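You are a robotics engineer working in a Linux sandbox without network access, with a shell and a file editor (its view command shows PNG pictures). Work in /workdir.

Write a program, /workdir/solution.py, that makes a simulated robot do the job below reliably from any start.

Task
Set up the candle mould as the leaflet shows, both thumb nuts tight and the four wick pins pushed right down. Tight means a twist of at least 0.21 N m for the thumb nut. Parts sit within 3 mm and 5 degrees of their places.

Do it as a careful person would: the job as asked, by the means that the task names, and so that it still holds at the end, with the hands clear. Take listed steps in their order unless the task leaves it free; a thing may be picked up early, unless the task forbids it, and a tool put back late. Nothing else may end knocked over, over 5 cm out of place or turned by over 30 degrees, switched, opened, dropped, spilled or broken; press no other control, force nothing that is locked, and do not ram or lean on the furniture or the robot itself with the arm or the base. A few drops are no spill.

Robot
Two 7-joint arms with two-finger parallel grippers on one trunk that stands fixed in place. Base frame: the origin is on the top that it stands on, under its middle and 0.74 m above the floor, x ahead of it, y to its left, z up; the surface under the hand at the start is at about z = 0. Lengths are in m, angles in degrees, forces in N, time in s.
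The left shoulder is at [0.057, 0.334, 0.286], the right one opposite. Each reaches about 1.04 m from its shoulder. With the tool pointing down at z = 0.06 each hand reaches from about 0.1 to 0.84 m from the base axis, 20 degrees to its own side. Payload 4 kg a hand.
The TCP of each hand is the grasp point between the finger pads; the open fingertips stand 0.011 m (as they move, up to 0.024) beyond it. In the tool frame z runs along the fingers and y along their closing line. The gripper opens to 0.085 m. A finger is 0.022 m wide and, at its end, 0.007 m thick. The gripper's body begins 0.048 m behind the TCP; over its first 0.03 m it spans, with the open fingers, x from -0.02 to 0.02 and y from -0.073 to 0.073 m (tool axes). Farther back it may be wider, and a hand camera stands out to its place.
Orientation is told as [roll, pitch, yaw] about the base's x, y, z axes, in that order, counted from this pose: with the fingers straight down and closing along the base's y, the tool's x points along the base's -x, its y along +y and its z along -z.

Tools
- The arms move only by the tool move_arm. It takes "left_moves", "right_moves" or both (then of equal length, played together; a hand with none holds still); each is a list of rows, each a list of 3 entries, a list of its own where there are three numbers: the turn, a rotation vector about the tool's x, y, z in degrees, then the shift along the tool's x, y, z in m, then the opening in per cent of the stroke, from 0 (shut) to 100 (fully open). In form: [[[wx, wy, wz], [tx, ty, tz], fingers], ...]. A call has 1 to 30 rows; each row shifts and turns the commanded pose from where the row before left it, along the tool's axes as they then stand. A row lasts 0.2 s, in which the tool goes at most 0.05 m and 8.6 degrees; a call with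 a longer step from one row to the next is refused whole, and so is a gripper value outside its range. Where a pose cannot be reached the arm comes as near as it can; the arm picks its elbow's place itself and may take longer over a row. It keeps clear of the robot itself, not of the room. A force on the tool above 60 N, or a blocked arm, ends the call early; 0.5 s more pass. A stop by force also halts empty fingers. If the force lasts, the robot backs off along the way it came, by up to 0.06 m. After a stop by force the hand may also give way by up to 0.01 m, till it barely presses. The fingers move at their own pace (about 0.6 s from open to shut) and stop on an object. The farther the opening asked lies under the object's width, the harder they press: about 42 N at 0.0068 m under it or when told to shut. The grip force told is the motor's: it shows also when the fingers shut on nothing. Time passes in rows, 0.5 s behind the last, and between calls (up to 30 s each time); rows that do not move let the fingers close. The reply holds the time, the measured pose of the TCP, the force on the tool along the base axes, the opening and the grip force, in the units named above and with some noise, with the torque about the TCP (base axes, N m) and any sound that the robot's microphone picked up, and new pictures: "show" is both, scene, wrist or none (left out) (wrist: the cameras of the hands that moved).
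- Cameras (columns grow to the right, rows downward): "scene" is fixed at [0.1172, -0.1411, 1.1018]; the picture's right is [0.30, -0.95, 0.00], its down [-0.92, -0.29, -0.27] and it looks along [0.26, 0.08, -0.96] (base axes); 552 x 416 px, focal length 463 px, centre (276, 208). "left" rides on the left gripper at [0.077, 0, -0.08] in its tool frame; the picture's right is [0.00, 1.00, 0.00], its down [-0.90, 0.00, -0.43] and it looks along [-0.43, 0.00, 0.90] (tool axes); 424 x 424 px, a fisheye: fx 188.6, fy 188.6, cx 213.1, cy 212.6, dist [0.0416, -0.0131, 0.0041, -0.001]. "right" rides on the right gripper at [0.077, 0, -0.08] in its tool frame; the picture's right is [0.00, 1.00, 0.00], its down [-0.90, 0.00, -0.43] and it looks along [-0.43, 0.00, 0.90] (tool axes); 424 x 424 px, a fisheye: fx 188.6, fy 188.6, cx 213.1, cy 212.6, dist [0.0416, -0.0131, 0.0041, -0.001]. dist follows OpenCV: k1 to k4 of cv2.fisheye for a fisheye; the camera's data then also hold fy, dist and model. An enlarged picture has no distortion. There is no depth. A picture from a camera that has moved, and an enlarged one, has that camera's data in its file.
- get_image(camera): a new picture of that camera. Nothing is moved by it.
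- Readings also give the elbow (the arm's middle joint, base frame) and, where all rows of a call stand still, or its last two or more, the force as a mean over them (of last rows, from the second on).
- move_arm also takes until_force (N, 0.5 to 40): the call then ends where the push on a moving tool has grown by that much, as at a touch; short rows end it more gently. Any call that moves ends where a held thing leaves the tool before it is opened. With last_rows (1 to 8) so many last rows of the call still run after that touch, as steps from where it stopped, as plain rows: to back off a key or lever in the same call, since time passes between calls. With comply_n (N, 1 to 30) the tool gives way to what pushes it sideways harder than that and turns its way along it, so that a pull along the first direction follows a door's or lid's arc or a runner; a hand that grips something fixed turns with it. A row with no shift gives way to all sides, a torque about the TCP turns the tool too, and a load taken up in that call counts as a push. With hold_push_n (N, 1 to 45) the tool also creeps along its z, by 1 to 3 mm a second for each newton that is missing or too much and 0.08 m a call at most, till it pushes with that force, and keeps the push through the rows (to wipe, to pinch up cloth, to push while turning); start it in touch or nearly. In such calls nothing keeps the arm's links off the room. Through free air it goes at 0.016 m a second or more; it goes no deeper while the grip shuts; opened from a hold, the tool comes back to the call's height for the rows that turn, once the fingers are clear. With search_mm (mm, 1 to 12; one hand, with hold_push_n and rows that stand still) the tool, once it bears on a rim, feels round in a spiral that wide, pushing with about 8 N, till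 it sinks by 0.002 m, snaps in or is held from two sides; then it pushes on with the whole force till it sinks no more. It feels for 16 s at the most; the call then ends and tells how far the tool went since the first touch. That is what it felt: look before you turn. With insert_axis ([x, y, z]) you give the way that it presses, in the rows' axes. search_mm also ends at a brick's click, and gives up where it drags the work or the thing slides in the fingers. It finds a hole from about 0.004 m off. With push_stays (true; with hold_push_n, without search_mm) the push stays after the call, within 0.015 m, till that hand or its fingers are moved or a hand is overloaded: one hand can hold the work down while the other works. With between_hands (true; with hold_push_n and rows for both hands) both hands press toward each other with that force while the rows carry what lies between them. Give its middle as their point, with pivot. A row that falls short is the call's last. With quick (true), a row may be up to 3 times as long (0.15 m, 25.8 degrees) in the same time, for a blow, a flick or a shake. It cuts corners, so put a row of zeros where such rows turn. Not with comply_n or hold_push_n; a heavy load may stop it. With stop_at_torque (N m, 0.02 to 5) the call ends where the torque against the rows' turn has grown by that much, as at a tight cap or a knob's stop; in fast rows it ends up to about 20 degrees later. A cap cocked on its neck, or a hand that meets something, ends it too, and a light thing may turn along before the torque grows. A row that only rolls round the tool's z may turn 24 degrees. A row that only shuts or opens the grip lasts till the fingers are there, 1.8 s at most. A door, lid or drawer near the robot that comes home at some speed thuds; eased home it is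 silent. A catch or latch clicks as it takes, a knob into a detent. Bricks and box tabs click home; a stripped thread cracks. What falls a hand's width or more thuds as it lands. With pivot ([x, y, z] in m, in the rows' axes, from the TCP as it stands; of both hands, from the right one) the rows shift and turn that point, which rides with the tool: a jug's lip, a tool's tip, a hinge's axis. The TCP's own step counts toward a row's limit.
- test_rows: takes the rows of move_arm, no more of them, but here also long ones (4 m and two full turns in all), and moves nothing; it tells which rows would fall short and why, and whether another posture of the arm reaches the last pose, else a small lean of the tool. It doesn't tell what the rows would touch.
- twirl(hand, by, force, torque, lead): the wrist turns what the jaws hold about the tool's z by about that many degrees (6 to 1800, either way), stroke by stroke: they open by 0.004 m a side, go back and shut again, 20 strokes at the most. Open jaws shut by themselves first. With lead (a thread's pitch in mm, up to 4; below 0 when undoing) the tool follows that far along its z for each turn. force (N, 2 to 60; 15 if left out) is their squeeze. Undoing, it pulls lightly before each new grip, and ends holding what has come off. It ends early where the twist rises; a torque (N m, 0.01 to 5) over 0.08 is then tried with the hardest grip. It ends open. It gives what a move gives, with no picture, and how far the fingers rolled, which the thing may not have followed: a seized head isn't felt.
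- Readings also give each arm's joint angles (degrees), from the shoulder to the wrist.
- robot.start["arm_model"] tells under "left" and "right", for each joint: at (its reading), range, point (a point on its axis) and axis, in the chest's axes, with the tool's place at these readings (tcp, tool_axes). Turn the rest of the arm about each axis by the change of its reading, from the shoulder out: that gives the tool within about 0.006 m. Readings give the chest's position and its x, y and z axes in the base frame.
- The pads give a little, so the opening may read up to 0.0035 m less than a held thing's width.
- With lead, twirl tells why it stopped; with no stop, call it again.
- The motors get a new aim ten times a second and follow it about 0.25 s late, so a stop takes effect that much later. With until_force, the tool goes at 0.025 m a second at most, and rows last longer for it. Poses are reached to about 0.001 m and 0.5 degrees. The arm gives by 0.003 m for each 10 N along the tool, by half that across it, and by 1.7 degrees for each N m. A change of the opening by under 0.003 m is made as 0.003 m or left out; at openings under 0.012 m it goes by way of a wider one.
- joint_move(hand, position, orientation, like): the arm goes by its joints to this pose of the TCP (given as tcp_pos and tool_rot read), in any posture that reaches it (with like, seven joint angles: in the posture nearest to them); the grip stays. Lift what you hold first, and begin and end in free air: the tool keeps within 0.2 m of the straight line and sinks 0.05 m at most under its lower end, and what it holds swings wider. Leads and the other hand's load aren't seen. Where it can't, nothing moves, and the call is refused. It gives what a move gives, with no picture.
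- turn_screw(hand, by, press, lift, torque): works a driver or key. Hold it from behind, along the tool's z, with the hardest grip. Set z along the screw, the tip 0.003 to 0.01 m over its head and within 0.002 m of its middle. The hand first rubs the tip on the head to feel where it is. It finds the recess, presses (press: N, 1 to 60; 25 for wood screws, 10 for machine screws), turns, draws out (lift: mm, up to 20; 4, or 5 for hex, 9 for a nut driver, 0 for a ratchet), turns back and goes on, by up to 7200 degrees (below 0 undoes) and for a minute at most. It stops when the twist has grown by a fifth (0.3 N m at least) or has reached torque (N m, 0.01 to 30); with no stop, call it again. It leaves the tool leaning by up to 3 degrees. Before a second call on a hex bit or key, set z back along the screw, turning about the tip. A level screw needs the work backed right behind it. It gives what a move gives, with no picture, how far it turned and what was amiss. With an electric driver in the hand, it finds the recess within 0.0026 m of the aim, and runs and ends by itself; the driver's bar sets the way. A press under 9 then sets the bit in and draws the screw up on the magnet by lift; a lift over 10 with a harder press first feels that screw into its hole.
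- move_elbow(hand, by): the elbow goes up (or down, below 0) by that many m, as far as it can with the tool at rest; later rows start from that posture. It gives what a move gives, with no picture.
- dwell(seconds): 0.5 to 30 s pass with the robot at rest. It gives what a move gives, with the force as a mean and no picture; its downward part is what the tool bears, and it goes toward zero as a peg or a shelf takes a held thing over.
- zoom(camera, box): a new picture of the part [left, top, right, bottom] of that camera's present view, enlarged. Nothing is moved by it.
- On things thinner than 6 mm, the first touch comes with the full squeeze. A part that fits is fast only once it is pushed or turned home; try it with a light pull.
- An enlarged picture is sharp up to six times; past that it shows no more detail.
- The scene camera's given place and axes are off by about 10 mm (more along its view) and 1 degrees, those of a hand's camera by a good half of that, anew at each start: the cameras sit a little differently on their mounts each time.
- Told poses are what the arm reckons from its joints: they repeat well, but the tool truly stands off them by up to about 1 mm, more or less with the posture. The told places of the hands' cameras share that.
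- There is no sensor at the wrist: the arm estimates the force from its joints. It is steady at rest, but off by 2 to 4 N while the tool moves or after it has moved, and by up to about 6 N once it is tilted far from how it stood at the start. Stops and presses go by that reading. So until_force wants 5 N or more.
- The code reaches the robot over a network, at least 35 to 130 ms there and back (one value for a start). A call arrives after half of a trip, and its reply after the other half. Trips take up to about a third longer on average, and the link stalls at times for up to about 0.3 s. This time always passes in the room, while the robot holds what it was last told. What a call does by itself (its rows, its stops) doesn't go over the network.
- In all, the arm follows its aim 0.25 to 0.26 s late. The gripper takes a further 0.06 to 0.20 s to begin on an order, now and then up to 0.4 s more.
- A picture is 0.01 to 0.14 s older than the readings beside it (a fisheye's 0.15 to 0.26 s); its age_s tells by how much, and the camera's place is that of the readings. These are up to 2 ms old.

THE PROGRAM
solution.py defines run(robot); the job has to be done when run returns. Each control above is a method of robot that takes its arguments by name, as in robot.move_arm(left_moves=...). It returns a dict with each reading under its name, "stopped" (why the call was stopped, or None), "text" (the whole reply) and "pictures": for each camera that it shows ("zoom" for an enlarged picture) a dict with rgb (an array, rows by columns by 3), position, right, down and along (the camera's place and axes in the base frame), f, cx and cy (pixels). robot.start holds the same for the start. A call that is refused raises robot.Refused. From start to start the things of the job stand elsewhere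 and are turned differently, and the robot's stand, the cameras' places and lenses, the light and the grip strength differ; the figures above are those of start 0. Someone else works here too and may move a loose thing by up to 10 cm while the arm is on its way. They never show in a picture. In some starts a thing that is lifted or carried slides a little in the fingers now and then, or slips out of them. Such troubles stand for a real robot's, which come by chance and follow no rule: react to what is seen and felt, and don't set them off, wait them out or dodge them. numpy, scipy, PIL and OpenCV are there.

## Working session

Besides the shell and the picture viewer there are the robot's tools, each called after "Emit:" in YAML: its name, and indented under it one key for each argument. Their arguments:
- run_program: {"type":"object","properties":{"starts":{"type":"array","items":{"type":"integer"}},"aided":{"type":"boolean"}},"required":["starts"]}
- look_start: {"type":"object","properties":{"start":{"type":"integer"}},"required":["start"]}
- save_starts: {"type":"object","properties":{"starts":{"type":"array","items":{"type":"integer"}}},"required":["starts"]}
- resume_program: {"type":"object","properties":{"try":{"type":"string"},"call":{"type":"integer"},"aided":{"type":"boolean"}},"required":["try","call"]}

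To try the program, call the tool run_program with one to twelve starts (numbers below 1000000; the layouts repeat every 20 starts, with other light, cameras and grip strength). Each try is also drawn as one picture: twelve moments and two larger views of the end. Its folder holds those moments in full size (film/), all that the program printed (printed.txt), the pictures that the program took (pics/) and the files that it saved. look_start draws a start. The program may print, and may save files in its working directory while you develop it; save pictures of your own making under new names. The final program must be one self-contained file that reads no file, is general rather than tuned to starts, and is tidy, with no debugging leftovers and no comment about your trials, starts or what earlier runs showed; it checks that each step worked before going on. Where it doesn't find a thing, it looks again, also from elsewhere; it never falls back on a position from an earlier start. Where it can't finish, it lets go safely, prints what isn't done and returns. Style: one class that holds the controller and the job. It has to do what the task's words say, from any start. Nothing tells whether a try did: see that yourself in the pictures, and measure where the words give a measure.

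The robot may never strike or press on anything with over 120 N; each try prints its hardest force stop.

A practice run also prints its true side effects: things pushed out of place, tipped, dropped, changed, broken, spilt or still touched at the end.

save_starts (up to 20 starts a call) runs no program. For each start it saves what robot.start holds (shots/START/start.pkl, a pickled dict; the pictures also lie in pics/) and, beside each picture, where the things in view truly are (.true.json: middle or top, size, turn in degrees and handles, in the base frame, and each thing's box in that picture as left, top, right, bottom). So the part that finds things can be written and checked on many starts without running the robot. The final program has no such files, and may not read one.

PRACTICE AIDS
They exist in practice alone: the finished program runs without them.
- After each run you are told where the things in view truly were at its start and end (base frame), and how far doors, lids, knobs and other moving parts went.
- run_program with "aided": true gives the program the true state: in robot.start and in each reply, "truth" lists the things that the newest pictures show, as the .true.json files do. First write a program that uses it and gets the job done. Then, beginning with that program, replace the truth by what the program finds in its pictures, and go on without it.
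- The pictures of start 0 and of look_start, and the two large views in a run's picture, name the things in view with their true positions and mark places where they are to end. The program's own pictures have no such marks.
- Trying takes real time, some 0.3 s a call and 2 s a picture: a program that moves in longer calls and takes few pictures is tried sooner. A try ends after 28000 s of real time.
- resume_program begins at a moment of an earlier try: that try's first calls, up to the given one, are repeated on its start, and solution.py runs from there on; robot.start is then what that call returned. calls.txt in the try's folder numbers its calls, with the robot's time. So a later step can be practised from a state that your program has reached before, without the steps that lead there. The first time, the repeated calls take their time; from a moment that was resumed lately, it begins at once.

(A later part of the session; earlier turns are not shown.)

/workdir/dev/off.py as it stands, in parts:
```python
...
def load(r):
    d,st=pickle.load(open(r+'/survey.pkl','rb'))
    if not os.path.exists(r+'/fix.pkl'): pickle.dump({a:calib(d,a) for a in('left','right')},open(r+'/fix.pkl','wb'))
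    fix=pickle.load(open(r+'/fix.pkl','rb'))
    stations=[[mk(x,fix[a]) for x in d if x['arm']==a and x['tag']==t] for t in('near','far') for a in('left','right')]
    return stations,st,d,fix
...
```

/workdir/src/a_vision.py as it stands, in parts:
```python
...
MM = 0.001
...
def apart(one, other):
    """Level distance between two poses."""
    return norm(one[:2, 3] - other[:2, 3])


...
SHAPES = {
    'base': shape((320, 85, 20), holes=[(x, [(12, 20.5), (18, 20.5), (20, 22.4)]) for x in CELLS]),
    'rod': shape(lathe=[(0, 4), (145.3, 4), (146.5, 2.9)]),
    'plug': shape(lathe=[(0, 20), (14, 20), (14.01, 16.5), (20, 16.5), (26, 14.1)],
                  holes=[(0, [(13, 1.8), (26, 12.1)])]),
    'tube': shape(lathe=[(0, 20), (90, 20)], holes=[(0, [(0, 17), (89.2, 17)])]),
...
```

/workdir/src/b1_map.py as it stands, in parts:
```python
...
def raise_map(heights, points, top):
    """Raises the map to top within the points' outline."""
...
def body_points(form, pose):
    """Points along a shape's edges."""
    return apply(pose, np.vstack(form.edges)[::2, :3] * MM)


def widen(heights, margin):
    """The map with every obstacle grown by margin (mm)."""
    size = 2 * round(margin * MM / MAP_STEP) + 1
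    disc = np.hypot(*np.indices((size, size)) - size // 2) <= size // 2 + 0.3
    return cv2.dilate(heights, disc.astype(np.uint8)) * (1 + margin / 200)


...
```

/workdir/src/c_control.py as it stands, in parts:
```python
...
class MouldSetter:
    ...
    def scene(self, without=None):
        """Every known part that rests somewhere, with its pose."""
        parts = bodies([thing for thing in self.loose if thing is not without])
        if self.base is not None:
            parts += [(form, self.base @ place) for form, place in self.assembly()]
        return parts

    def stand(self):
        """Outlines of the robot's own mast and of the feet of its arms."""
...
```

```bash
cd /workdir && cat src/c_control.py
```

```text
# ----------------------------------------------------------------- the job

MARGINS = ((14, 0.0), (9, 1.0), (6, 2.5), (4, 5.0), (2, 12.0))  # clearance in mm, and its cost
WRIST = 0.31
MAST = (-0.05, 0.0)
SAFE_HEIGHT = 0.2
FINGER_ROOM = 6
NUT_TORQUE = 0.32
THREAD_PITCH = 1.25
STILL = np.zeros((2, 3))

# The parts in the leaflet's order, all in mm: their places along the mould, the height of their
# feet there, and how far above that they first meet the mould.
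SEATS = {
    'plug': Bag(places=CELLS, height=12, entry=8),
    'tube': Bag(places=CELLS, height=26, entry=12),
    'plate': Bag(places=(0,), height=111, entry=55.5),
    'spacer': Bag(places=RODS, height=124, entry=42.5),
    'bar': Bag(places=(0,), height=144, entry=22.5),
    'nut': Bag(places=RODS, height=154, entry=12.5),
    'pin': Bag(places=CELLS, height=18, entry=136),
}
LONG = ('plate', 'bar')


def grip(width, tips, tilts=(0,), rolls=(0,), seats=True):
    """A way to hold a part: its width there and the fingertips' height over its foot (mm), the hand's
    possible tilts along and across the pads, and whether the part can be seated when held so."""
    return Bag(width=width, tips=tips, tilts=tilts, rolls=rolls, seats=seats)


GRIPS = {
    'plug': [grip(33, 15), grip(40, 3, (0, 15, 30, 45), seats=False)],
    'tube': [grip(40, 62, (0, 15, 30, 45))],
    'plate': [grip(54, 2.5, (0, 10, 20, 30), (0, 6))],
    'spacer': [grip(20, 4, (0, 15, 30, 45))],
    'bar': [grip(20, 1, (0, 10, 20), (0, 7, 14, 21))],
    'nut': [grip(30, 5), grip(30, 3, (15, 30, 45), seats=False)],
    'pin': [grip(14, 138, (0, 15))],
}


class Trouble(Exception):
    """A step didn't work, but may on another try."""


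class MouldSetter:
    """Drives the two arms and does the job."""

    def __init__(self, robot):
        self.robot = robot
        self.now = dict(robot.start)
        self.arms = [self.describe_arm('left', 1), self.describe_arm('right', -1)]
        self.bench = np.eye(4)
        self.leaflet = self.wall = self.base = None
        self.clutter = np.zeros(MAP_SIZE, np.float32)
        self.loose, self.built, self.ruled_out, self.failed = [], [], [], []

    # ---------------------------------------------------------- readings

    def call(self, control, **arguments):
        reply = getattr(self.robot, control)(**arguments)
        self.now.update(reply)
        return reply

    def tool(self, arm):
        roll, pitch, yaw = self.now[arm.name + '_tool_rot']
        return shift(*self.now[arm.name + '_tcp_pos']) @ spin(yaw, pitch, roll) @ DOWN

    def width(self, arm):
        return self.now[arm.name + '_width'] / MM

    def joints(self, arm):
        return np.radians(self.now[arm.name + '_joint angles'])

    # -------------------------------------------------------- kinematics

    def describe_arm(self, name, side):
        model, lens = self.now['arm_model'][name], self.now['pictures'][name]
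        arm = Bag(name=name, side=side, fix=np.eye(4), parked=False, held=None, opening=85.0,
                  lens=Bag(f=lens['f'], centre=np.array([lens['cx'], lens['cy']]) - 0.5, dist=lens['dist']),
                  at=np.radians(model['at']), limits=np.radians(model['range']),
                  points=np.array(model['point']) + self.now['chest position'],
                  axes=unit(np.array(model['axis'])))
        arm.cross = np.cross(np.eye(3), arm.axes[:, None])
        arm.tool = self.tool(arm)
        return arm

    @staticmethod
    def forward(arm, joints):
        """The tool's pose, and a point on each joint's axis with that axis."""
        angles = (joints - arm.at)[:, None, None]
        turns = np.eye(3) + np.sin(angles) * arm.cross + (1 - np.cos(angles)) * arm.cross @ arm.cross
        rotation, place = np.eye(3), np.zeros(3)
        points, axes = np.zeros((7, 3)), np.zeros((7, 3))
        for k in range(7):
            points[k], axes[k] = rotation @ arm.points[k] + place, rotation @ arm.axes[k]
            rotation = rotation @ turns[k]
            place = points[k] - rotation @ arm.points[k]
        return frame(rotation, place) @ arm.tool, points, axes

    def posture(self, arm, pose):
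        """Elbow-up joint angles for the pose, or None where it isn't well within reach."""
        def angle(start, end, axis):
            return np.arctan2(np.cross(start, end) @ axis, start @ end)

        upper, fore = 0.421, 0.314
        wrist = apply(pose, (0, 0, -WRIST))
        aim = wrist - arm.points[1]
        if not 0.255 < norm(aim) < 0.722:
            return None
        for _ in range(3):
            reach = min(norm(aim), upper + fore - MM)
            rise = np.arccos((upper ** 2 + reach ** 2 - fore ** 2) / (2 * upper * reach))
            bend = np.arccos((reach ** 2 - upper ** 2 - fore ** 2) / (2 * upper * fore))
            joints = np.array([np.arctan2(aim[1], aim[0]) * arm.axes[0, 2],
                               np.arccos(unit(aim)[2]) - rise, 0, bend, 0, 0, 0])
            straight, points, axes = self.forward(arm, joints)
            aim = aim + wrist - apply(straight, (0, 0, -WRIST))
        hinge = unit(np.cross(straight[:3, 2], pose[:3, 2]))
        joints[4:6] = angle(axes[5], hinge, axes[4]), angle(straight[:3, 2], pose[:3, 2], hinge)
        bent, _, axes = self.forward(arm, joints)
        joints[6] = angle(bent[:3, 0], pose[:3, 0], axes[6])
        spare = np.array([10, 5, 0, 2, 60, 3, 8]) * DEG
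        forearm = np.linspace(points[3], wrist, 8)
        if ((joints < arm.limits[:, 0] + spare) | (joints > arm.limits[:, 1] - spare)).any() \
                or norm(forearm[:, :2] - MAST, axis=1).min() < 0.1:
            return None
        return joints

    # ---------------------------------------------------------- the room

    def assembly(self):
        """The shapes of the mould as far as it is built, in the base's frame."""
        return group('base') + [(SHAPES[kind], seat) for kind, seat in self.built]

    def scene(self, without=None):
        """Every known part that rests somewhere, with its pose."""
        parts = bodies([thing for thing in self.loose if thing is not without])
        if self.base is not None:
            parts += [(form, self.base @ place) for form, place in self.assembly()]
        return parts

    def stand(self):
        """Outlines of the robot's own mast and of the feet of its arms."""
        def post(x, y, radius, top):
            return np.vstack([circle(x, z, radius)[::4, :3] for z in (0, top)]) * MM + (0, y * MM, 0)

        feet = [post(*arm.points[0, :2] / MM, 50, 350) for arm in self.arms]
        block = corners(shape((174, 50, 111)), shift(-0.013))
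        return feet + [block, post(0, 0, 50, 35), post(-5, 0, 20, 900), post(-65, 0, 45, 900)]

    def height_map(self, without=None, clutter=True):
        """Heights of all obstacles but one loose thing."""
        heights = self.clutter * clutter
        for points in self.stand() + [body_points(form, pose) for form, pose in self.scene(without)]:
            raise_map(heights, points, points[:, 2].max())
        if self.leaflet is not None:
            back, side, _ = np.moveaxis(apply(inv(self.leaflet), MAP_POINTS) / MM, 2, 0)
            heights = np.maximum(heights, (abs(side) < 214) * np.clip((back + 3) * 1.85, 0, 272) * MM)
        if self.wall is not None:
            heights[apply(inv(self.wall), MAP_POINTS)[..., 0] > -0.015] = 2.0
        return heights.astype(np.float32)

    @staticmethod
    def hover(pose, hang=0.0):
        """The pose lifted till the fingers, or a load that hangs so far below, pass over the parts."""
        return at_height(pose, max(pose[2, 3] + 0.03, SAFE_HEIGHT + max(hang, 0.025)))

    def way_is_free(self, arm, start, end, heights):
        points = hand_points(self.width(arm))[::3]
        if arm.held:
            points = np.vstack([points, body_points(SHAPES[arm.held.kind], arm.held.in_hand)])
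        poses = (self.forward(arm, joints)[0] for joints in np.linspace(start, end, 41)[1:-1])
        return all(is_clear(heights, apply(pose, points)) for pose in poses)

    def route(self, arm, goal):
        """The fewest poses, with their joint angles, by way of which the arm gets freely to the goal."""
        start, end = self.joints(arm), self.posture(arm, goal)
        if end is None:
            raise Trouble(f'a pose is out of reach of the {arm.name} arm')
        middle = self.forward(arm, (start + end) / 2)[0]
        inward = unit(np.append(arm.points[1, :2] - middle[:2, 3], 0))
        poses = [shift(*(inward * pull + (0, 0, rise))) @ middle for rise, pull in
                 ((0.06, 0), (0.12, 0), (0.06, 0.08), (0.12, 0.08), (0.12, 0.16), (0.18, 0.24))]
        poses += [shift(z=rise) @ pose for rise in (0.06, 0.12) for pose in (self.tool(arm), goal)]
        heights = self.height_map()
        for margin in (14, 4):
            grown = widen(heights, margin)
            stops = [(goal, end)] + [(pose, self.posture(arm, pose)) for pose in poses]
            routes = [[(None, start)]]
            for route in routes:
                for k, (pose, joints) in enumerate(stops):
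                    if joints is not None and self.way_is_free(arm, route[-1][1], joints, grown):
                        if k == 0:
                            return route[1:] + [(goal, end)]
                        routes.append(route + [(pose, joints)])
                        stops[k] = (pose, None)
        raise Trouble(f'there is no free way for the {arm.name} arm')

    # ------------------------------------------------------------ motion

    def send(self, arm, rows, **options):
        """Plays rows of turn and shift; returns why they were stopped, or None."""
        rows = [[np.degrees(turning).tolist(), list(map(float, way)), arm.opening / 0.85]
                for turning, way in rows]
        for first in range(0, len(rows), 30):
            reply = self.call('move_arm', **{arm.name + '_moves': rows[first:first + 30]}, **options)
            if reply['stopped']:
                return reply['stopped']
        return None

    def move(self, arm, goal, step=0.04, rest=2, **options):
        """Goes straight to the goal, reckoned from the measured pose, and lets the arm settle."""
        change = inv(self.tool(arm)) @ goal
        turning = twist(change)
        count = int(max(norm(change[:3, 3]) / step, norm(turning) / 0.13)) + 1
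        rows = [(turning / count, turn(-turning * k / count) @ change[:3, 3] / count) for k in range(count)]
        return self.send(arm, rows + [STILL] * rest, **options)

    def feel(self, arm, goal, force=9, step=0.005):
        """Goes slowly toward the goal and stops at a touch; returns how far it stays short (mm)."""
        self.move(arm, goal, step, until_force=force)
        return norm(self.tool(arm)[:3, 3] - goal[:3, 3]) / MM

    def fingers(self, arm, opening):
        arm.opening = float(np.clip(opening, 0, 85))
        self.send(arm, [STILL])

    def swing(self, arm, goal):
        """Goes by the joints to a pose in free air."""
        for pose, joints in self.route(arm, goal):
            orientation = Rotation.from_matrix((pose @ DOWN)[:3, :3]).as_euler('xyz', degrees=True)
            try:
                reply = self.call('joint_move', hand=arm.name, position=pose[:3, 3].tolist(),
                                  orientation=orientation.tolist(), like=np.degrees(joints).tolist())
            except self.robot.Refused as refusal:
                raise Trouble(f'the {arm.name} arm cannot go there: {refusal}') from None
            arm.parked = False
            if reply['stopped']:
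                raise Trouble(f'the {arm.name} arm was stopped on its way: {reply["stopped"]}')
        self.call('dwell', seconds=0.5)

    def park(self, arm):
        """Turns the arm aside, along the wall and high above the table."""
        if not arm.parked:
            aside = frame(self.bench[:3, :3]) @ shift(y=0.26 * arm.side) @ spin(180)
            self.swing(arm, at_height(shift(*arm.points[1]) @ aside @ DOWN, 0.42))
            arm.parked = True

    def travel(self, arm, goal):
        self.park(self.arms[arm is self.arms[0]])
        self.swing(arm, goal)

    def rise(self, arm):
        """Lifts the hand straight up to where it can travel."""
        here = self.tool(arm)
        hang = here[2, 3] - corners(SHAPES[arm.held.kind], here @ arm.held.in_hand)[:, 2].min() if arm.held else 0
        if here[2, 3] < SAFE_HEIGHT + max(hang, 0.025) - 0.005:
            self.move(arm, shift(z=0.02) @ here, step=0.01, rest=0)
            self.move(arm, self.hover(here, hang), step=0.03, rest=0)

    # ----------------------------------------------------------- looking

    def view(self, arm, box=None):
        """The hand camera's whole picture, or an enlarged one of the box."""
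        if box is None:
            picture = self.robot.get_image(camera=arm.name)['pictures'][arm.name]
        else:
            picture = self.robot.zoom(camera=arm.name, box=box)['pictures']['zoom']
        view = make_view(picture, arm.fix)
        view.tool, view.boxes = self.tool(arm), finger_boxes(self.width(arm))
        view.dist = arm.lens.dist if box is None else None
        return view

    def zoom(self, arm, points, pad):
        """An enlarged picture of the points and of pad (m) round them."""
        points = np.atleast_2d(points)
        eye = Bag(pose=self.tool(arm) @ CAMERA @ arm.fix, **vars(arm.lens))
        pixels = project(eye, points)
        border = pad * eye.f / norm(points - eye.pose[:3, 3], axis=1).min()
        limit = 0.9 * eye.centre.min()
        low = np.clip(pixels.min(0) - border, eye.centre - limit, eye.centre + limit)
        high = np.clip(pixels.max(0) + border, eye.centre - limit, eye.centre + limit)
        half = np.clip((high - low).max() / 2, 22, 150)
        middle = np.clip((low + high) / 2, eye.centre - limit + half, eye.centre + limit - half)
        return self.view(arm, np.rint([*(middle - half), *(middle + half)]).astype(int).tolist())

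    def calibrate(self, arm):
        """Finds how the camera really sits on the hand from its views of the finger pads."""
        shots = []
        for opening in (85, 51):
            self.fingers(arm, opening)
            self.call('dwell', seconds=0.5)
            pads = finger_pads(self.width(arm))
            points = body_points(pads, np.eye(4))
            for side in (-1, 1):
                view = self.zoom(arm, apply(self.tool(arm), points[points[:, 1] * side > 0]), 0.011)
                view.boxes = None
                shots.append((view, pads))
        self.fingers(arm, 85)

        def sights(offset):
            return [sight(view, [(pads, view.tool @ offset)], view.tool @ offset) for view, pads in shots]

        rough = search(sights(np.eye(4)), np.array([14, 14, 18, 0, 0, 0]) * UNITS, np.array([1, 1, 2, 1, 1, 1]) * UNITS)
        fits = []
        for seam in (0, -1.55, 1.55):
            offset = rough @ shift(y=seam * MM)
            for _ in range(2):
                found = fit(sights(offset), np.array([8, 8, 8, 0.7, 0.7, 0.7]) * UNITS, offset)
                offset = offset @ found.change
            fits.append((found.match, offset))
        match, offset = max(fits, key=lambda pair: pair[0])
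        mount = inv(shots[0][0].tool) @ shots[0][0].told
        if match > 0.6:
            arm.fix = inv(mount) @ inv(offset) @ mount
        return match
```

```bash
cd /workdir && cat src/d_job.py
```

```text
    def locate(self, arm, thing, span):
        """Measures a loose thing within span (mm) of where it was; tells whether it is there."""
        form, long = SHAPES[thing.kind], thing.kind in LONG
        points = body_points(form, thing.pose)
        if thing.kind == 'pin':
            points = points[points[:, 2] > 0.12]
        views = [self.zoom(arm, points, span * MM)]
        if long:
            views += [self.zoom(arm, apply(thing.pose, np.array([(0, 0, 0.01), (x, 0, 0.01)])), 0.03)
                      for x in (-0.12, 0.12)]
        sigmas = (5, 5, 2, 3, 1, 3) if long else (5, 5, 0.3, 0.1, 0.1, 0.01)
        spans = (span, span, 0, 0, 0, span / 5 * long)
        found = measure(views, group(thing.kind), thing.pose, sigmas, spans, self.scene(thing))
        if found.match < 0.55 or found.count < 15:
            return False
        thing.pose = found.pose
        return True

    def locate_base(self, arm, spots):
        """Measures the mould, with closer looks at the spots (its own mm); tells whether it is there."""
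        screens = bodies(self.loose)
        if arm.held:
            screens.append((SHAPES[arm.held.kind], self.tool(arm) @ arm.held.in_hand))
        views = [self.zoom(arm, corners(SHAPES['base'], self.base), 0.005)]
        views += [self.zoom(arm, apply(self.base, np.array(spot) * MM), 0.035) for spot in spots]
        found = measure(views, self.assembly(), self.base, (5, 5, 0.4, 0.05, 0.05, 2), (7, 7, 0, 0, 0, 1.5), screens)
        if found.match < 0.5 or found.count < 60:
            return False
        self.base = found.pose
        return True

    def look_in_hand(self, arm):
        """Measures how the held part sits between the fingers."""
        thing, tool = arm.held, self.tool(arm)
        if abs(self.width(arm) - thing.width) > 5:
            raise Trouble(f'the {thing.kind} is no longer held')
        form, pose = SHAPES[thing.kind], tool @ thing.in_hand
        points = body_points(form, pose)
        if thing.kind in LONG:
            points = points[apply(inv(tool), points)[:, 0] > -0.06]
        views = [self.zoom(arm, points, 0.008)]
        pivot = tool @ shift(z=0.012)
        for spans in ((3, 0, 4, 0, 2, 0), (8, 0, 14, 0, 14, 0)):
            found = measure(views, [(form, inv(pivot) @ pose)], pivot, (3, 0.3, 3, 0.5, 4, 0.4), spans)
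            if found.match > 0.6:
                thing.in_hand = inv(tool) @ found.pose @ inv(pivot) @ pose
                return True
        return False

    # ------------------------------------------------------------ survey

    def chart(self, arm):
        tiles = [self.view(arm, [left, top, left + 140, top + 140]) for top in (25, 135) for left in (20, 142, 264)]
        limbs = []
        for other in self.arms:
            pose, points, _ = self.forward(other, self.joints(other))
            chain = [points[1] * (1, 1, 0), points[1], points[3], apply(pose, (0, 0, -WRIST))]
            chain += [pose[:3, 3]] * (other is not arm)
            limbs += [point for ends in zip(chain, chain[1:]) for point in np.linspace(*ends, 12)]
        return make_chart(self.view(arm), tiles, limbs)

    def go_and_chart(self, arm, ahead, left):
        """A chart from high above this place of the bench, or from as near as the arm can get."""
        wanted = at_height(self.bench @ shift(ahead, left), 0.42)
        way = self.home(arm)[:3, 3] - wanted[:3, 3]
        for part in np.arange(0, 1, 0.1):
            for yaw in (45, 90, 0, 135, -45):
                pose = shift(*(way * part)) @ wanted @ spin(yaw * arm.side) @ DOWN
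                if self.posture(arm, pose) is not None:
                    self.travel(arm, pose)
                    return self.chart(arm)
        return None

    @staticmethod
    def home(arm):
        return shift(0.25, 0.19 * arm.side, 0.42) @ spin(0, -10) @ DOWN

    def first_look(self):
        """Raises both hands, calibrates their cameras and finds how the bench lies before the robot."""
        for arm in self.arms:
            self.move(arm, self.home(arm), rest=0)
        for arm in self.arms:
            self.swing(arm, self.home(arm))
            self.calibrate(arm)
        charts = [self.chart(arm) for arm in self.arms]
        for kind, behind in (('bar', 0.0), ('base', 0.1)):
            for thing in find_things(charts, kind, 1, [], []):
                across = thing.pose[:2, 1] * np.sign(thing.pose[0, 1])
                self.bench = shift(*thing.pose[:2, 3]) @ spin(np.arctan2(across[1], across[0]) / DEG) @ shift(behind)
                self.wall = self.bench @ shift(x=0.17)
                return charts
        self.bench = shift(x=0.3)
        return charts

    def survey(self, charts=()):
        """Looks from one place after another till every part that is still to be fitted is found."""
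        left, right = self.arms
        charts = list(charts)
        stations = [] if charts else [(left, -0.22, 0.15), (right, -0.22, -0.15)]
        stations += [(right, -0.06, -0.42), (left, -0.06, 0.4), (left, -0.3, 0.42), (left, -0.1, 0.08),
                     (left, 0.04, 0.26), (left, -0.34, 0.0), (right, -0.3, -0.36), (right, 0.02, -0.22),
                     (right, -0.3, -0.05)]
        for arm, ahead, aside in stations:
            self.fingers(arm, 85)
            try:
                charts.append(self.go_and_chart(arm, ahead, aside))
            except Trouble:
                continue
            if len(charts) >= 4 and self.take_stock(charts):
                return
        if self.base is None:
            raise Trouble('the base is not to be seen')

    def take_stock(self, charts):
        """Finds the mould, the loose parts and the obstacles in the charts; tells whether all are there."""
        bases = find_things(charts, 'base', 1, [], [])
        if self.built:
            bases = [confirm(charts, Bag(kind='base', pose=pose, contrast=1), self.assembly(), ())
                     for pose in [self.base] + [base.pose for base in bases]]
            bases = [base for base in bases if base.match > 0.45]
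        if not bases:
            return False
        base = max(bases, key=lambda base: base.match)
        turned = self.base is not None and base.pose[:3, 0] @ self.base[:3, 0] < 0
        self.base, self.loose, complete = base.pose @ spin(180 * turned), [], True
        for kind in list(LOOKS)[1:]:
            count = len(SEATS[kind].places) - sum(kind == other for other, _ in self.built)
            if count:
                found = find_things(charts, kind, count, [base] + self.loose,
                                    [thing for thing in self.ruled_out if thing.kind == kind])
                self.loose += found
                complete &= len(found) == count
        pins = [thing for thing in self.loose if thing.kind == 'pin']
        if not self.built and len(pins) > 2:
            self.leaflet, self.wall = find_furniture(charts, pins)
            self.bench[:3, :3] = self.wall[:3, :3]
        outlines = [body_points(form, pose) for form, pose in self.scene()] + self.stand()
        if self.leaflet is not None:
            outlines.append(body_points(LEAFLET, self.leaflet))
        self.clutter = clutter_heights(charts, outlines)
        for pin in pins:
            rack = norm(MAP_POINTS[..., :2] - pin.pose[:2, 3], axis=2) < 0.05
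            self.clutter[rack] = np.minimum(self.clutter[rack], 0.07)
        return complete

    # ---------------------------------------------------------- planning

    def reaches(self, kind, pose, grasp, hold, maps, rolls):
        """The ways in which the arms can hold a part at this pose; each has a cost."""
        opened = np.vstack([hand_points(hold.width), hand_points(hold.width + 2 * FINGER_ROOM)])
        middle, ways = shift(z=SHAPES[kind].size[2] / 2 * MM), []
        for yaw in range(0, 360, 180 if kind in LONG else 15):
            for roll in {sign * roll for roll in rolls for sign in (-1, 1)}:
                turned = spin(yaw) @ middle @ spin(0, 0, roll) @ inv(middle)
                tool = pose @ turned @ grasp
                if not is_clear(maps[-1][0], apply(tool, opened[::9])):
                    continue
                points = apply(tool, opened)
                squeeze = next((cost for grown, cost in maps if is_clear(grown, points)), None)
                above = self.hover(tool, grasp[2, 3])
                for arm in self.arms if squeeze is not None else ():
                    low, high = self.posture(arm, tool), self.posture(arm, above)
                    if low is not None and high is not None and abs(high - low).max() < 1.5:
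                        repeats = sum(arm is other and apart(tool, tried) < 0.03 and norm(twist(inv(tool) @ tried)) < 0.5
                                      for other, tried in self.failed)
                        ways.append(Bag(arm=arm, turned=turned, tool=tool, above=above, joints=high,
                                        cost=squeeze + abs(roll) / 4 + 10 * repeats + 2 * (abs(low[6]) > 2.6)))
        return ways

    def plan(self, things, goal, seating, clutter=True):
        """The best way to bring one of the things to the goal pose, or None."""
        kind, best = things[0].kind, None
        maps = {id(thing): [(widen(heights, margin), cost) for margin, cost in MARGINS]
                for thing in things + [None] for heights in [self.height_map(thing, clutter)]}
        holds = [(tilt, hold) for hold in GRIPS[kind] if hold.seats or not seating for tilt in hold.tilts]
        for size, hold in sorted(holds, key=lambda pair: pair[0]):
            if best and best.cost < size / 5 + 2:
                break
            for tilt in {size, -size}:
                grasp = (shift(z=(hold.tips + 8 * np.sin(size * DEG)) * MM) @ spin(0, tilt) @ DOWN
                         @ shift(z=-fingertip(hold.width) * MM))
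                puts = self.reaches(kind, goal, grasp, hold, maps[id(None)], (0,))
                for thing in things if puts else ():
                    for pick in self.reaches(kind, thing.pose, grasp, hold, maps[id(thing)], hold.rolls):
                        arm = pick.arm
                        approach = abs(pick.joints - self.joints(arm)).max() / 3 + 0.7 * arm.parked
                        for put in (put for put in puts if put.arm is arm):
                            cost = size / 5 + pick.cost + put.cost + approach + abs(put.joints - pick.joints).max() / 3
                            cost += abs(put.joints[6]) * (kind == 'nut')
                            if best is None or cost < best.cost:
                                best = Bag(cost=cost, arm=arm, thing=thing, hold=hold, grasp=grasp, pick=pick, put=put)
        return best

    def plan_by_table(self, things, seat):
        """A way to set one of the things down where it can be gripped for its seat, and that place."""
        kind, heights = things[0].kind, widen(self.height_map(), 45)
        spots = [self.bench @ shift(x, y) @ spin(90) for x in np.arange(-0.32, 0.1, 0.04) for y in np.arange(-0.5, 0.5, 0.04)]
        spots = [at_height(spot, 0) for spot in spots if spot[0, 3] > 0.12
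                 and not heights[tuple(map_cells(body_points(SHAPES[kind], spot)).T)].any()]
        spots.sort(key=lambda spot: apart(spot, seat) + min(apart(spot, thing.pose) for thing in things))
        tried = []
        for spot in spots:
            if len(tried) < 12 and all(apart(spot, other) > 0.07 for other in tried):
                tried.append(spot)
                onward = self.plan([Bag(kind=kind, pose=spot)], seat, True)
                plan = onward and onward.cost < 8 and self.plan(things, spot, False)
                if plan:
                    return plan, spot
        return None, None

    # ---------------------------------------------------------- handling

    def fetch(self, plan):
        """Picks the planned thing up; tells whether it was where it had been seen."""
        arm, thing, hold = plan.arm, plan.thing, plan.hold
        self.failed.append((arm, plan.pick.tool))
        self.fingers(arm, hold.width + 2 * FINGER_ROOM)
        self.travel(arm, self.hover(plan.pick.tool))
        over = max(SHAPES[thing.kind].size[2] - hold.tips, 0) + 14
        for span, height in ((12, over), (5, 0)):
            if not self.locate(arm, thing, span):
                self.failed.pop()
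                return False
            goal = shift(z=height * MM) @ thing.pose @ plan.pick.turned @ plan.grasp
            if height:
                self.move(arm, at_height(goal, self.tool(arm)[2, 3]), rest=0)
            if self.feel(arm, goal, step=0.01 if height else 0.005) > 3:
                raise Trouble(f'the hand cannot get at the {thing.kind}')
        self.fingers(arm, 0)
        if abs(self.width(arm) - hold.width) > 4:
            self.fingers(arm, hold.width + 2 * FINGER_ROOM)
            raise Trouble(f'the {thing.kind} is not gripped properly')
        x, _, z = (inv(self.tool(arm)) @ thing.pose @ plan.pick.turned)[:3, 3]
        thing.in_hand, thing.width = frame(plan.grasp[:3, :3].T, (x, 0, z)), self.width(arm)
        self.loose = [other for other in self.loose if other is not thing]
        self.failed.pop()
        arm.held = thing
        self.rise(arm)
        return True

    def holding(self, arm, pose, height=0.0):
        """The tool's pose that holds the part height (mm) above this pose."""
        return shift(z=height * MM) @ pose @ inv(arm.held.in_hand)

    def height_over(self, arm, pose):
        return ((self.tool(arm) @ arm.held.in_hand)[2, 3] - pose[2, 3]) / MM

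    def release(self, arm):
        self.fingers(arm, arm.held.width + 2 * FINGER_ROOM - 2)
        arm.held = None

    def set_down(self, plan, spot):
        arm, thing, spot = plan.arm, plan.thing, spot @ plan.put.turned
        self.travel(arm, plan.put.above)
        self.look_in_hand(arm)
        self.feel(arm, self.holding(arm, spot, 8), step=0.01)
        self.feel(arm, self.holding(arm, spot, -4), 6, 0.003)
        thing.pose = at_height(frame(spot[:3, :3], (self.tool(arm) @ thing.in_hand)[:3, 3]), 0)
        self.release(arm)
        self.loose.append(thing)
        self.rise(arm)

    def aim(self, plan, seat):
        """Brings the held part over its seat and measures both."""
        arm, kind = plan.arm, plan.thing.kind
        entry = SEATS[kind].entry
        if kind in LONG:
            views = [shift(*(self.base[:3, 1] * side + (0, 0, 0.02))) @ plan.put.above for side in (-0.1, 0.1)]
            views = [pose for pose in views if self.posture(arm, pose) is not None] or [plan.put.above]
            self.travel(arm, min(views, key=lambda pose: (inv(self.bench) @ pose)[0, 3]))
            seen = self.locate_base(arm, [(x, 0, 150) for x in RODS])
            self.move(arm, self.holding(arm, self.base @ seat, entry + 30))
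            self.look_in_hand(arm)
        else:
            self.travel(arm, plan.put.above)
            self.look_in_hand(arm)
            spot = [seat[:3, 3] / MM + (0, 0, entry)]
            seen = self.locate_base(arm, spot)
            if seen and self.height_over(arm, self.base @ seat) > entry + 60:
                self.feel(arm, self.holding(arm, self.base @ seat, entry + 30), step=0.01)
                self.locate_base(arm, spot)
        if not seen:
            raise Trouble('the mould is not where it was')

    def lower(self, arm, seat, depth):
        """Lowers the held part to depth (mm) above its seat, feeling round if it lands on a rim."""
        kind = arm.held.kind
        entry = SEATS[kind].entry
        nudges = [(0, 0, 0)] * 2 + [(1.5 * np.cos(angle), 1.5 * np.sin(angle), 0) for angle in np.arange(6) * 60 * DEG]
        nudges += [(0, 0, 0.6), (0, 0, -0.6)] * (kind in LONG)
        for x, y, yaw in nudges:
            goal = self.base @ seat @ shift(x * MM, y * MM) @ spin(yaw)
            for height in (8, 3):
                self.feel(arm, self.holding(arm, goal, entry + height))
            for force in (7, 14):
                self.feel(arm, self.holding(arm, goal, -5), force, 0.003)
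                if self.height_over(arm, goal) < depth:
                    return
                if self.height_over(arm, goal) > entry - 3:
                    break
            self.look_in_hand(arm)
            if self.height_over(arm, goal) < depth:
                return
            self.move(arm, shift(z=(entry + 8 - self.height_over(arm, goal)) * MM) @ self.tool(arm), step=0.005)
            self.look_in_hand(arm)
        raise Trouble(f'the {kind} does not go in')

    def tighten(self, arm, seat):
        """Runs the held nut down its rod till it is tight."""
        self.lower(arm, seat, SEATS['nut'].entry + 2)
        for _ in range(5):
            reply = self.call('twirl', hand=arm.name, by=1800, force=20, torque=NUT_TORQUE, lead=THREAD_PITCH)
            if self.height_over(arm, self.base @ seat) < 1:
                break
        arm.held = None

    def push_down(self, arm, seat):
        """Slides the held pin in, then presses it home with the fingertips."""
        self.lower(arm, seat, 12)
        self.release(arm)
        here = self.tool(arm)
        top = self.base @ seat @ shift(z=SHAPES['pin'].size[2] * MM)
        touch = frame(here[:3, :3], top[:3, 3]) @ shift(z=-fingertip(0) * MM)
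        self.move(arm, shift(z=0.02) @ touch, step=0.01)
        self.fingers(arm, 0)
        for force in (25, 40):
            self.feel(arm, shift(z=-0.015) @ touch, force, 0.002)

    def install(self, kind, place):
        """Fits one part of this kind at this place along the mould (mm)."""
        seat = shift(place * MM, 0, SEATS[kind].height * MM)
        for _ in range(7):
            things = [thing for thing in self.loose if thing.kind == kind]
            if not things:
                raise Trouble(f'no {kind} is to be seen')
            plan, spot = self.plan(things, self.base @ seat, True), None
            if plan is None or plan.cost > 16:
                plan, spot = self.plan_by_table(things, self.base @ seat) if plan is None else (plan, None)
            plan = plan or self.plan(things, self.base @ seat, True, clutter=False)
            if plan is None:
                raise Trouble(f'no {kind} can be reached')
            arm = plan.arm
            try:
                if not self.fetch(plan):
                    self.rise(arm)
                    self.survey()
                    continue
            except Trouble:
                self.rise(arm)
                continue
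            if spot is not None:
                self.set_down(plan, spot)
                continue
            turned = seat @ plan.put.turned
            self.aim(plan, turned)
            if kind == 'nut':
                self.tighten(arm, turned)
            elif kind == 'pin':
                self.push_down(arm, turned)
            else:
                self.lower(arm, turned, 2.5)
                self.release(arm)
            self.built.append((kind, seat))
            self.rise(arm)
            return
        raise Trouble(f'a {kind} could not be fitted')

    def work(self):
        try:
            self.survey(self.first_look())
            for kind, seat in SEATS.items():
                for place in seat.places:
                    self.install(kind, place)
            for arm in self.arms:
                self.park(arm)
        except Trouble as trouble:
            print('Not done:', trouble)


def run(robot):
    MouldSetter(robot).work()
```

```bash
cd /workdir && cat dev/tail.py dev/off.py dev/t14.py dev/mont.py
```

```text
# ---- development only
import pickle, time, traceback, sys, os
_count=[0]; _t0=time.time(); SAVE=True
_logf=[]
def log(*a):
    if not _logf: _logf.append(open('log.txt','w'))
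    print(*a,file=_logf[0],flush=True)
np.set_printoptions(precision=1,suppress=True,linewidth=200)
def P(p): return f"{p[:3,3]*1000}{twist(p)/DEG}"
_call=MouldSetter.call; _truth={}
def _note(r):
    T=r.get('truth')
    if T is not None:
        _truth['last']=T
        for t in T:
            if 'nut' in t['name'] and not _truth.get('nut'): _truth['nut']=1; log('NUT',t)
def _logged(self, control, **kw):
    try: r=_call(self,control,**kw)
    except Exception as e: log('      REFUSED',control,str(e)[:300]); raise
    _count[0]+=1; _note(r)
    a=kw.get('hand') or ('left' if 'left_moves' in kw else 'right' if 'right_moves' in kw else None)
    if a:
        extra=[l for l in r['text'].split('\n') if not l.startswith(('left','right','chest','time_s','stopped','truth'))]
        opts=' '.join(f'{k[:5]}={v}' for k,v in kw.items() if k not in('left_moves','right_moves','hand','position','orientation','like'))
        log(f"      #{_count[0]} t{r['time_s']:.0f} {control[:5]} {a[0]} {opts} {np.array(r[a+'_tcp_pos'])*1000} {np.array(r[a+'_tool_rot'])} F{np.array(r[a+'_force'])} w{r[a+'_width']*1000:.1f} g{r[a+'_gripper_force']:.0f}",(r['stopped'] or '')[:130],*[e[:400] for e in extra])
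    return r
MouldSetter.call=_logged
class _Spy:
    def __init__(s,r): s._r=r
    def __getattr__(s,k):
        f=getattr(s._r,k)
        if k not in('zoom','get_image'): return f
        def g(**kw):
            r=f(**kw); _count[0]+=1; _note(r)
            for p in r['pictures'].values(): _truth['pic']=p
            return r
        return g
_view=MouldSetter.view
def _v(self,*a,**k):
    v=_view(self,*a,**k); v.n=_count[0]; v.pic=_truth['pic']; return v
MouldSetter.view=_v
_chart=MouldSetter.chart; _mc=make_chart; _raw=[]
def make_chart(whole,tiles,limbs):
    _raw.append(([dict(pic=v.pic,pose=v.pose,tool=v.tool,boxes=v.boxes,dist=v.dist) for v in [whole]+tiles],limbs))
    if SAVE: pickle.dump(_raw[-1],open(f'chart{_count[0]:04d}.pkl','wb'))
    _raw.clear(); return _mc(whole,tiles,limbs)
_measure=measure; _quiet=[0]
def measure(views,parts,pivot,sigmas,spans=None,screens=()):
    r=_measure(views,parts,pivot,sigmas,spans,screens)
    if not _quiet[0]:
        log(f"    fit {sys._getframe(1).f_code.co_name} #{views[0].n} {P(inv(pivot)@r.pose)} m{r.match:.2f} n{r.count}")
        if SAVE:
            ims=[]
            for v in views:
                s=sight(v,[(f,r.pose@p) for f,p in parts],r.pose,screens)
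                im=((v.rgb[:,:,::-1]/255.)**.7*255).astype(np.uint8).copy()
                if len(s.points):
                    uv,n,_=edge_pixels(s,np.eye(4)); off,w=find_edges(v,uv,n,2.)
                    for u,o,ww in zip(uv,off,w): cv2.circle(im,tuple(int(a) for a in u*16),8,(0,255,0) if ww>0 and abs(o)<1.3 else (0,0,255),-1,cv2.LINE_AA,4)
                ims.append(im)
            cv2.imwrite(f'f{views[0].n:04d}.jpg',np.hstack(ims))
            pickle.dump(([dict(pic=v.pic,pose=v.pose,tool=v.tool,boxes=v.boxes,dist=v.dist) for v in views],[([k for k in SHAPES if SHAPES[k] is f][0],p) for f,p in parts],pivot,r.pose),open(f'f{views[0].n:04d}.pkl','wb')) if r.match<.7 else 0
    return r
def _wrap(name,show=None,quiet=False):
    f=getattr(MouldSetter,name)
    def g(self,*a,**k):
        t=time.time(); _quiet[0]+=quiet
        try: r=f(self,*a,**k)
        except Exception as e: log(f'!! {name}: {type(e).__name__} {e}'); raise
        finally: _quiet[0]-=quiet
        if show: log(f'  {name} {time.time()-t:.0f}s',show(self,r,*a))
        return r
    setattr(MouldSetter,name,g)
def _state(s): pickle.dump(dict(bench=s.bench,leaflet=s.leaflet,wall=s.wall,base=s.base,clutter=s.clutter.astype(np.float16),loose=s.loose,built=s.built,ruled_out=s.ruled_out,arms=[(a.fix,a.parked,a.opening,a.held) for a in s.arms]),open(f'state{_count[0]:04d}.pkl','wb'))
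def _plan(p): return p and f"{p.arm.name} cost {p.cost:.1f} pick {p.pick.cost:.1f} put {p.put.cost:.1f} w{p.hold.width} tilt {lean(p.grasp@DOWN):.0f} {p.thing.kind} at {p.thing.pose[:3,3]*1000}"
_wrap('take_stock',lambda s,r,c:f"{len(c)} charts {r} base {s.base is not None and P(s.base)} "+' '.join(f"{t.kind[:3]}{t.pose[:2,3]*1000}{t.evidence:.2f}" for t in s.loose),True)
_wrap('first_look',lambda s,r:P(s.bench),True)
_wrap('calibrate',lambda s,r,a:f'{r:.2f} {P(a.fix)}')
_wrap('plan',lambda s,r,*a:_plan(r))
_wrap('fetch',lambda s,r,p:r)
_wrap('aim'); _wrap('lower',lambda s,r,a,seat,d:P(inv(s.base@seat)@s.tool(a)@a.held.in_hand))
_wrap('install',lambda s,r,k,x:(_state(s),f'=========== {k} {x} done at call {_count[0]}, t {s.now["time_s"]:.0f}, real {time.time()-_t0:.0f}')[1])
def restore(robot,f):
    s=MouldSetter.__new__(MouldSetter); d=pickle.load(open(f,'rb')); st=pickle.load(open(os.path.dirname(f)+'/start.pkl','rb'))
    class R: start=st
    s.__init__(R); s.robot=_Spy(robot); s.now.update(robot.start)
    for a,x in zip(s.arms,d.pop('arms')): a.fix,a.parked,a.opening,a.held=x
    s.__dict__.update(d); s.clutter=s.clutter.astype(np.float32); _count[0]=int(f[-8:-4]); return s
def run(robot):
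    pickle.dump({k:v for k,v in robot.start.items()},open('start.pkl','wb'))
    s=MouldSetter(_Spy(robot))
    try: s.work()
    except Exception: log(traceback.format_exc()); print(traceback.format_exc()[-400:])
    print('built',len(s.built))
import pickle,sys,glob,os,time
src=''.join(open('src/'+f).read() for f in sorted(os.listdir('src')) if f[0] in 'ab')
exec(src)
RUNS=sorted(glob.glob('runs/011*'))+['runs/010_start13','runs/010_start7']
NAMES={'silicone plug':'plug','mould tube':'tube','wick pin':'pin','pouring plate':'plate','pin guide bar':'bar','spacer':'spacer','mould base':'base','thumb nut':'nut'}
def truth_things(reply):
    return [Bag(kind=NAMES[t['name']],pose=shift(t['centre'][0],t['centre'][1],t['foot_top_z'][0])@spin(t['yaw'])) for t in reply['truth'] if t['name'] in NAMES]
def mk(x,fix=np.eye(4)):
    v=make_view(x['pic'],fix); v.tool=x['tool']; v.boxes=finger_boxes(x['width']); v.width=x['width']; return v
def overlay(view,sights_change,scale=2):
    im=cv2.resize(((view.rgb[:,:,::-1]/255.)**.6*255).astype(np.uint8),None,fx=scale,fy=scale,interpolation=cv2.INTER_CUBIC)
    for s,ch in sights_change:
        if len(s.points):
            uv,n,_=edge_pixels(s,ch); off,w=find_edges(view,uv,n,2.)
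            for u,o,ww in zip(uv,off,w): cv2.circle(im,tuple(int(a) for a in((u+.5)*scale-.5)*16),12,(0,255,0) if ww>0 and abs(o)<1 else (0,0,255),-1,cv2.LINE_AA,4)
    return im
ASSY=[(SHAPES['base'], np.eye(4))] + [(SHAPES['rod'], shift(x * MM, 0, 0.02)) for x in RODS]
np.set_printoptions(precision=2,suppress=True,linewidth=170)
def calib(d,arm):
    views=[mk(x) for x in d if x['arm']==arm and x['tag'].startswith('pads')]
    for v in views: v.boxes=None
    tool=views[0].tool
    def sights(pose): return [sight(v,[(finger_pads(v.width),v.tool@pose)],v.tool@pose) for v in views]
    U=np.repeat([MM,DEG],3)
    off=search(sights(np.eye(4)),np.array([14,14,14,0,0,0])*U,np.array([1,1,2,1,1,1])*U)
    res=[]
    for dy in(0,-1.55,1.55):
        o=off@shift(y=dy*MM)
        for _ in range(2):
            f=fit(sights(o),np.array([8,8,8,.7,.7,.7])*U,o); o=o@f.change
        res.append((f.match,o))
    m,o=max(res,key=lambda a:a[0])
    return inv(views[0].told)@tool@inv(o)@inv(tool)@views[0].told
def load(r):
    d,st=pickle.load(open(r+'/survey.pkl','rb'))
    if not os.path.exists(r+'/fix.pkl'): pickle.dump({a:calib(d,a) for a in('left','right')},open(r+'/fix.pkl','wb'))
    fix=pickle.load(open(r+'/fix.pkl','rb'))
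    stations=[[mk(x,fix[a]) for x in d if x['arm']==a and x['tag']==t] for t in('near','far') for a in('left','right')]
    return stations,st,d,fix
def charts_of(r):
    S,st,d,fix=load(r); out=[]
    for tiles,(t,a) in zip(S,[(t,a) for t in('near','far') for a in('left','right')]):
        if not tiles: continue
        x=[x for x in d if x['arm']==a and x['tag']==t+'full'][0]; w=mk(x,fix[a]); w.dist=x['pic']['dist']
        out.append(make_chart(w,tiles))
    return out,st
def cached(r):
    f='/tmp/chart_'+r[-2:]+'.pkl'
    if not os.path.exists(f): pickle.dump(charts_of(r),open(f,'wb'))
    return pickle.load(open(f,'rb'))
import os,pickle,glob,time,sys
exec(''.join(open('src/'+f).read() for f in sorted(os.listdir('src'))))
np.set_printoptions(precision=2,suppress=True)
NAMES={'silicone plug':'plug','mould tube':'tube','wick pin':'pin','pouring plate':'plate','pin guide bar':'bar','spacer':'spacer','mould base':'base','thumb nut':'nut'}
RUNS=sorted(glob.glob('runs/011*'))+['runs/010_start13','runs/010_start7']
for r in RUNS[int(sys.argv[1])::2]:
    C,st=pickle.load(open('/tmp/chart_'+r[-2:]+'.pkl','rb'))
    class R: start=st
    s=MouldSetter(R); known,s.leaflet,s.wall=pickle.load(open('/tmp/found_'+r[-2:]+'.pkl','rb'))
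    T=[Bag(kind=NAMES[t['name']],pose=shift(t['centre'][0],t['centre'][1],t['foot_top_z'][0])@spin(t['yaw'])) for t in st['truth'] if t['name'] in NAMES]
    known=[t for t in known if t.kind not in('pin','plug','tube') ]+[t for t in T if t.kind in('pin','plug','tube') or t.kind=='plate' and r[-2:]=='29']
    s.base=known[0].pose; s.loose=known[1:]; s.bench=frame(s.wall[:3,:3],[t for t in known if t.kind=='bar'][0].pose[:3,3]*(1,1,0))
    s.clutter=clutter_heights(C,[body_points(f,p) for f,p in s.scene()]+s.stand()+[body_points(LEAFLET,s.leaflet)])
    for pin in [t for t in known if t.kind=='pin']:
        rack = norm(MAP_POINTS[..., :2] - pin.pose[:2, 3], axis=2) < 0.05; s.clutter[rack] = np.minimum(s.clutter[rack], 0.07)
    out=r[-2:]; t0=time.time(); J={a.name:s.posture(a,s.home(a)) for a in s.arms}; s.joints=lambda a:J[a.name]
    for kind,S in SEATS.items():
        out+=' | '+kind[:3]
        for x in S.places:
            seat=shift(x*MM,0,S.height*MM); things=[t for t in s.loose if t.kind==kind]
            p=s.plan(things,s.base@seat,True); tag=''
            if p is None: p,spot=s.plan_by_table(things,s.base@seat); tag='T'
            if p is None: p=s.plan(things,s.base@seat,True,False); tag='C'
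            if p is None: out+=f' NONE{things[0].pose[:2,3]}'; th=things[0]
            else: out+=f" {tag}{p.arm.name[0]}{p.cost:.0f}"+(f"/{lean(p.grasp@DOWN):.0f}" if lean(p.grasp@DOWN)>1 else ''); th=p.thing; J[p.arm.name]=p.put.joints
            s.loose=[t for t in s.loose if t is not th]; s.built.append((kind,seat))
    print(out,f'{time.time()-t0:.0f}s',flush=True)
import sys,cv2,numpy as np
def mont(files,out,cols=3,size=600,label=True):
    ims=[]
    for f in files:
        im=cv2.imread(f) if isinstance(f,str) else f
        s=size/max(im.shape[:2]); im=cv2.resize(im,None,fx=s,fy=s,interpolation=cv2.INTER_CUBIC if s>1 else cv2.INTER_AREA)
        c=np.zeros((size,size,3),np.uint8); c[:min(size,im.shape[0]),:min(size,im.shape[1])]=im[:size,:size]
        if label and isinstance(f,str): cv2.putText(c,f.split('/')[-1][:-4],(4,16),0,0.5,(0,255,0),1)
        ims.append(c)
    while len(ims)%cols: ims.append(np.zeros_like(ims[0]))
    cv2.imwrite(out,np.vstack([np.hstack(ims[i:i+cols]) for i in range(0,len(ims),cols)]))
if __name__=='__main__':
    mont(sys.argv[3:],'/workdir/v/a.png',int(sys.argv[1]),int(sys.argv[2]))
```

View /workdir/start0/pics/000_scene.png

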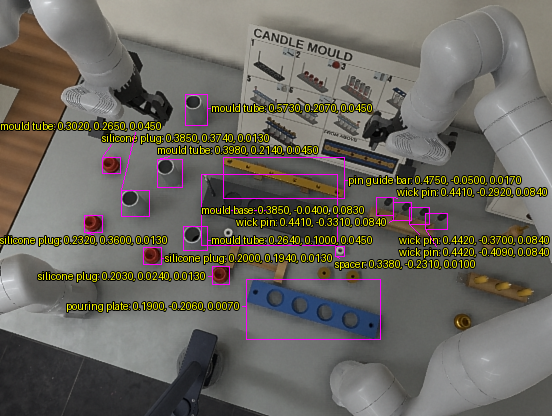

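```bash
cd /workdir && python - <<'E'
import re
p='src/b1_map.py'; s=open(p).read()
s=s.replace("return cv2.dilate(heights, disc.astype(np.uint8)) * (1 + margin / 200)","return cv2.dilate(heights, disc.astype(np.uint8)) + MM")
open(p,'w').write(s)
p='src/c_control.py'; s=open(p).read()
s=s.replace('''        """Heights of all obstacles but one loose thing."""
        heights = self.clutter * clutter
        for points in self.stand() + [body_points(form, pose) for form, pose in self.scene(without)]:
            raise_map(heights, points, points[:, 2].max())
''','''        """Heights of all obstacles but one loose thing, or but the rod that a part is to go on."""
        heights = self.clutter * 1.05 * clutter
        parts = [(form, pose) for form, pose in self.scene(without)
                 if not (without and form is SHAPES['rod'] and apart(pose, without.pose) < MM)]
        for points in self.stand() + [body_points(form, pose) for form, pose in parts]:
            raise_map(heights, points, points[:, 2].max())
''')
open(p,'w').write(s)
p='src/d_job.py'; s=open(p).read()
s=s.replace("kind, best = things[0].kind, None\n","kind, best, target = things[0].kind, None, Bag(pose=goal)\n").replace("for thing in things + [None] for","for thing in things + [target] for").replace("maps[id(None)]","maps[id(target)]")
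open(p,'w').write(s)
E
(python dev/t14.py 0 > /tmp/o0 2>&1 &  python dev/t14.py 1 > /tmp/o1 2>&1; wait; cat /tmp/o0 /tmp/o1)
python - <<'E'
import pickle,numpy as np,glob,json
for i in range(20):
    f=glob.glob(f'/workdir/shots/{i}/pics/*scene.true.json')[0]
    T=json.load(open(f)); T=T if isinstance(T,list) else T.get('things',T)
    g={t['name']:t for t in T}
    if 'mould base' in g and 'pin guide bar' in g:
        b,a=g['mould base'],g['pin guide bar']; y=np.radians(b['yaw']); d=np.array(a['centre'][:2])-b['centre'][:2]
        print(i,np.round([d@[np.cos(y),np.sin(y)],d@[-np.sin(y),np.cos(y)]],3),round((a['yaw']-b['yaw']+90)%180-90,1),b['centre'][:2],end=' | ')
E
```

```text
20 | plu r6 l1 r1 NONE[0.23 0.36] | tub r0 l0 l0 l0 | pla NONE[ 0.19 -0.21] | spa l3/15 Cr3/15 | bar l5 | nut l0 l1 | pin r0 r0 r1 r1 20s
24 | plu r5 l1 l0 r6 | tub r0 l1 l4/15 Cl9/30 | pla r2 | spa r3 r21/45 | bar l14/10 | nut l2 NONE[ 0.11 -0.24] | pin r1 r1 r1 r1 19s
34 | plu r5 l1 l1 r6 | tub l0 l1 l0 r4/15 | pla r1 | spa l4/15 Cr1 | bar r5 | nut l1 l1 | pin NONE[ 0.44 -0.29] NONE[ 0.44 -0.33] r1 r1 21s
36 | plu l5 r1 NONE[0.27 0.36] NONE[0.63 0.28] | tub l1 l1 r0 r4/15 | pla l4 | spa r1 Cr1 | bar r0 | nut l0 Cr14 | pin r0 r0 r1 r1 19s
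38 | plu l12 l1 l2 NONE[0.15 0.28] | tub l1 l1 l3/15 l12/30 | pla l4 | spa r2 l5/15 | bar l0 | nut l0 l3 | pin r1 r0 r0 r1 17s
13 | plu r5 l1 l1 NONE[0.18 0.35] | tub l1 l1 l1 l3/15 | pla l1 | spa r0 r1 | bar NONE[0.47 0.05] | nut r1 r12 | pin r0 r0 r0 r1 16s
21 | plu l6 r1 l1 l13 | tub r0 l0 l0 l0 | pla Cl3 | spa r3/15 l7/30 | bar NONE[ 0.47 -0.05] | nut l0 r1 | pin r1 r0 r1 r1 22s
29 | plu l6 l1 l0 NONE[0.17 0.42] | tub l1 l1 l1 l1 | pla l4/10 | spa r0 l12/45 | bar l1 | nut r1 NONE[0.27 0.23] | pin l0 l0 l0 l1 19s
35 | plu l5 l1 l1 NONE[0.09 0.25] | tub l0 l1 l1 l1 | pla l5 | spa r0 r5/15 | bar l0 | nut l0 l1 | pin r0 r0 r0 r1 18s
37 | plu r6 r1 l3 NONE[0.29 0.32] | tub l1 l1 l2 Cl12/30 | pla l3 | spa r1 l10/30 | bar r12 | nut l1 l1 | pin r0 r0 r1 r1 19s
39 | plu r5 l0 l0 l6 | tub l0 r0 l2 l2 | pla r2 | spa r0 Cl4/15 | bar l16 | nut r0 r1 | pin r0 r0 r1 NONE[ 0.67 -0.33] 20s
t7 | plu l6 l0 r1 NONE[0.3  0.36] | tub r0 l0 l1 l1 | pla Cr1 | spa r9/15 l9/30 | bar l5 | nut Cr3 NONE[ 0.25 -0.34] | pin r1 r0 r1 r1 21s
0 [0.012 0.09 ] -1.0 [0.385, -0.04] | 1 [-0.009  0.088] -2.0 [0.387, -0.062] | 2 [-0.026  0.08 ] 3.0 [0.394, 0.028] | 3 [-0.025  0.081] -2.0 [0.395, -0.078] | 4 [-0.006 -0.102] 9.0 [0.275, 0.022] | 5 [-0.     0.102] -6.0 [0.324, -0.011] | 6 [0.028 0.11 ] 0.0 [0.354, 0.138] | 7 [-0.008  0.093] -7.0 [0.384, -0.069] | 8 [0.036 0.09 ] 0.0 [0.374, 0.082] | 9 [-0.007  0.109] 0.0 [0.365, 0.34] | 10 [-0.009  0.12 ] -3.0 [0.356, 0.035] | 11 [0.03  0.108] -1.0 [0.366, -0.022] | 12 [-0.009  0.111] -5.0 [0.365, -0.069] | 13 [0.02  0.078] 1.0 [0.392, 0.076] | 14 [ 0.005 -0.087] 4.0 [0.388, -0.049] | 15 [ 0.034 -0.124] -3.0 [0.353, 0.11] | 16 [0.021 0.113] 3.0 [0.349, 0.069] | 17 [0.022 0.1  ] -6.0 [0.273, 0.011] | 18 [-0.04   0.122] -1.0 [0.354, 0.058] | 19 [-0.059 -0.08 ] -6.0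 [0.346, -0.078] | 
```

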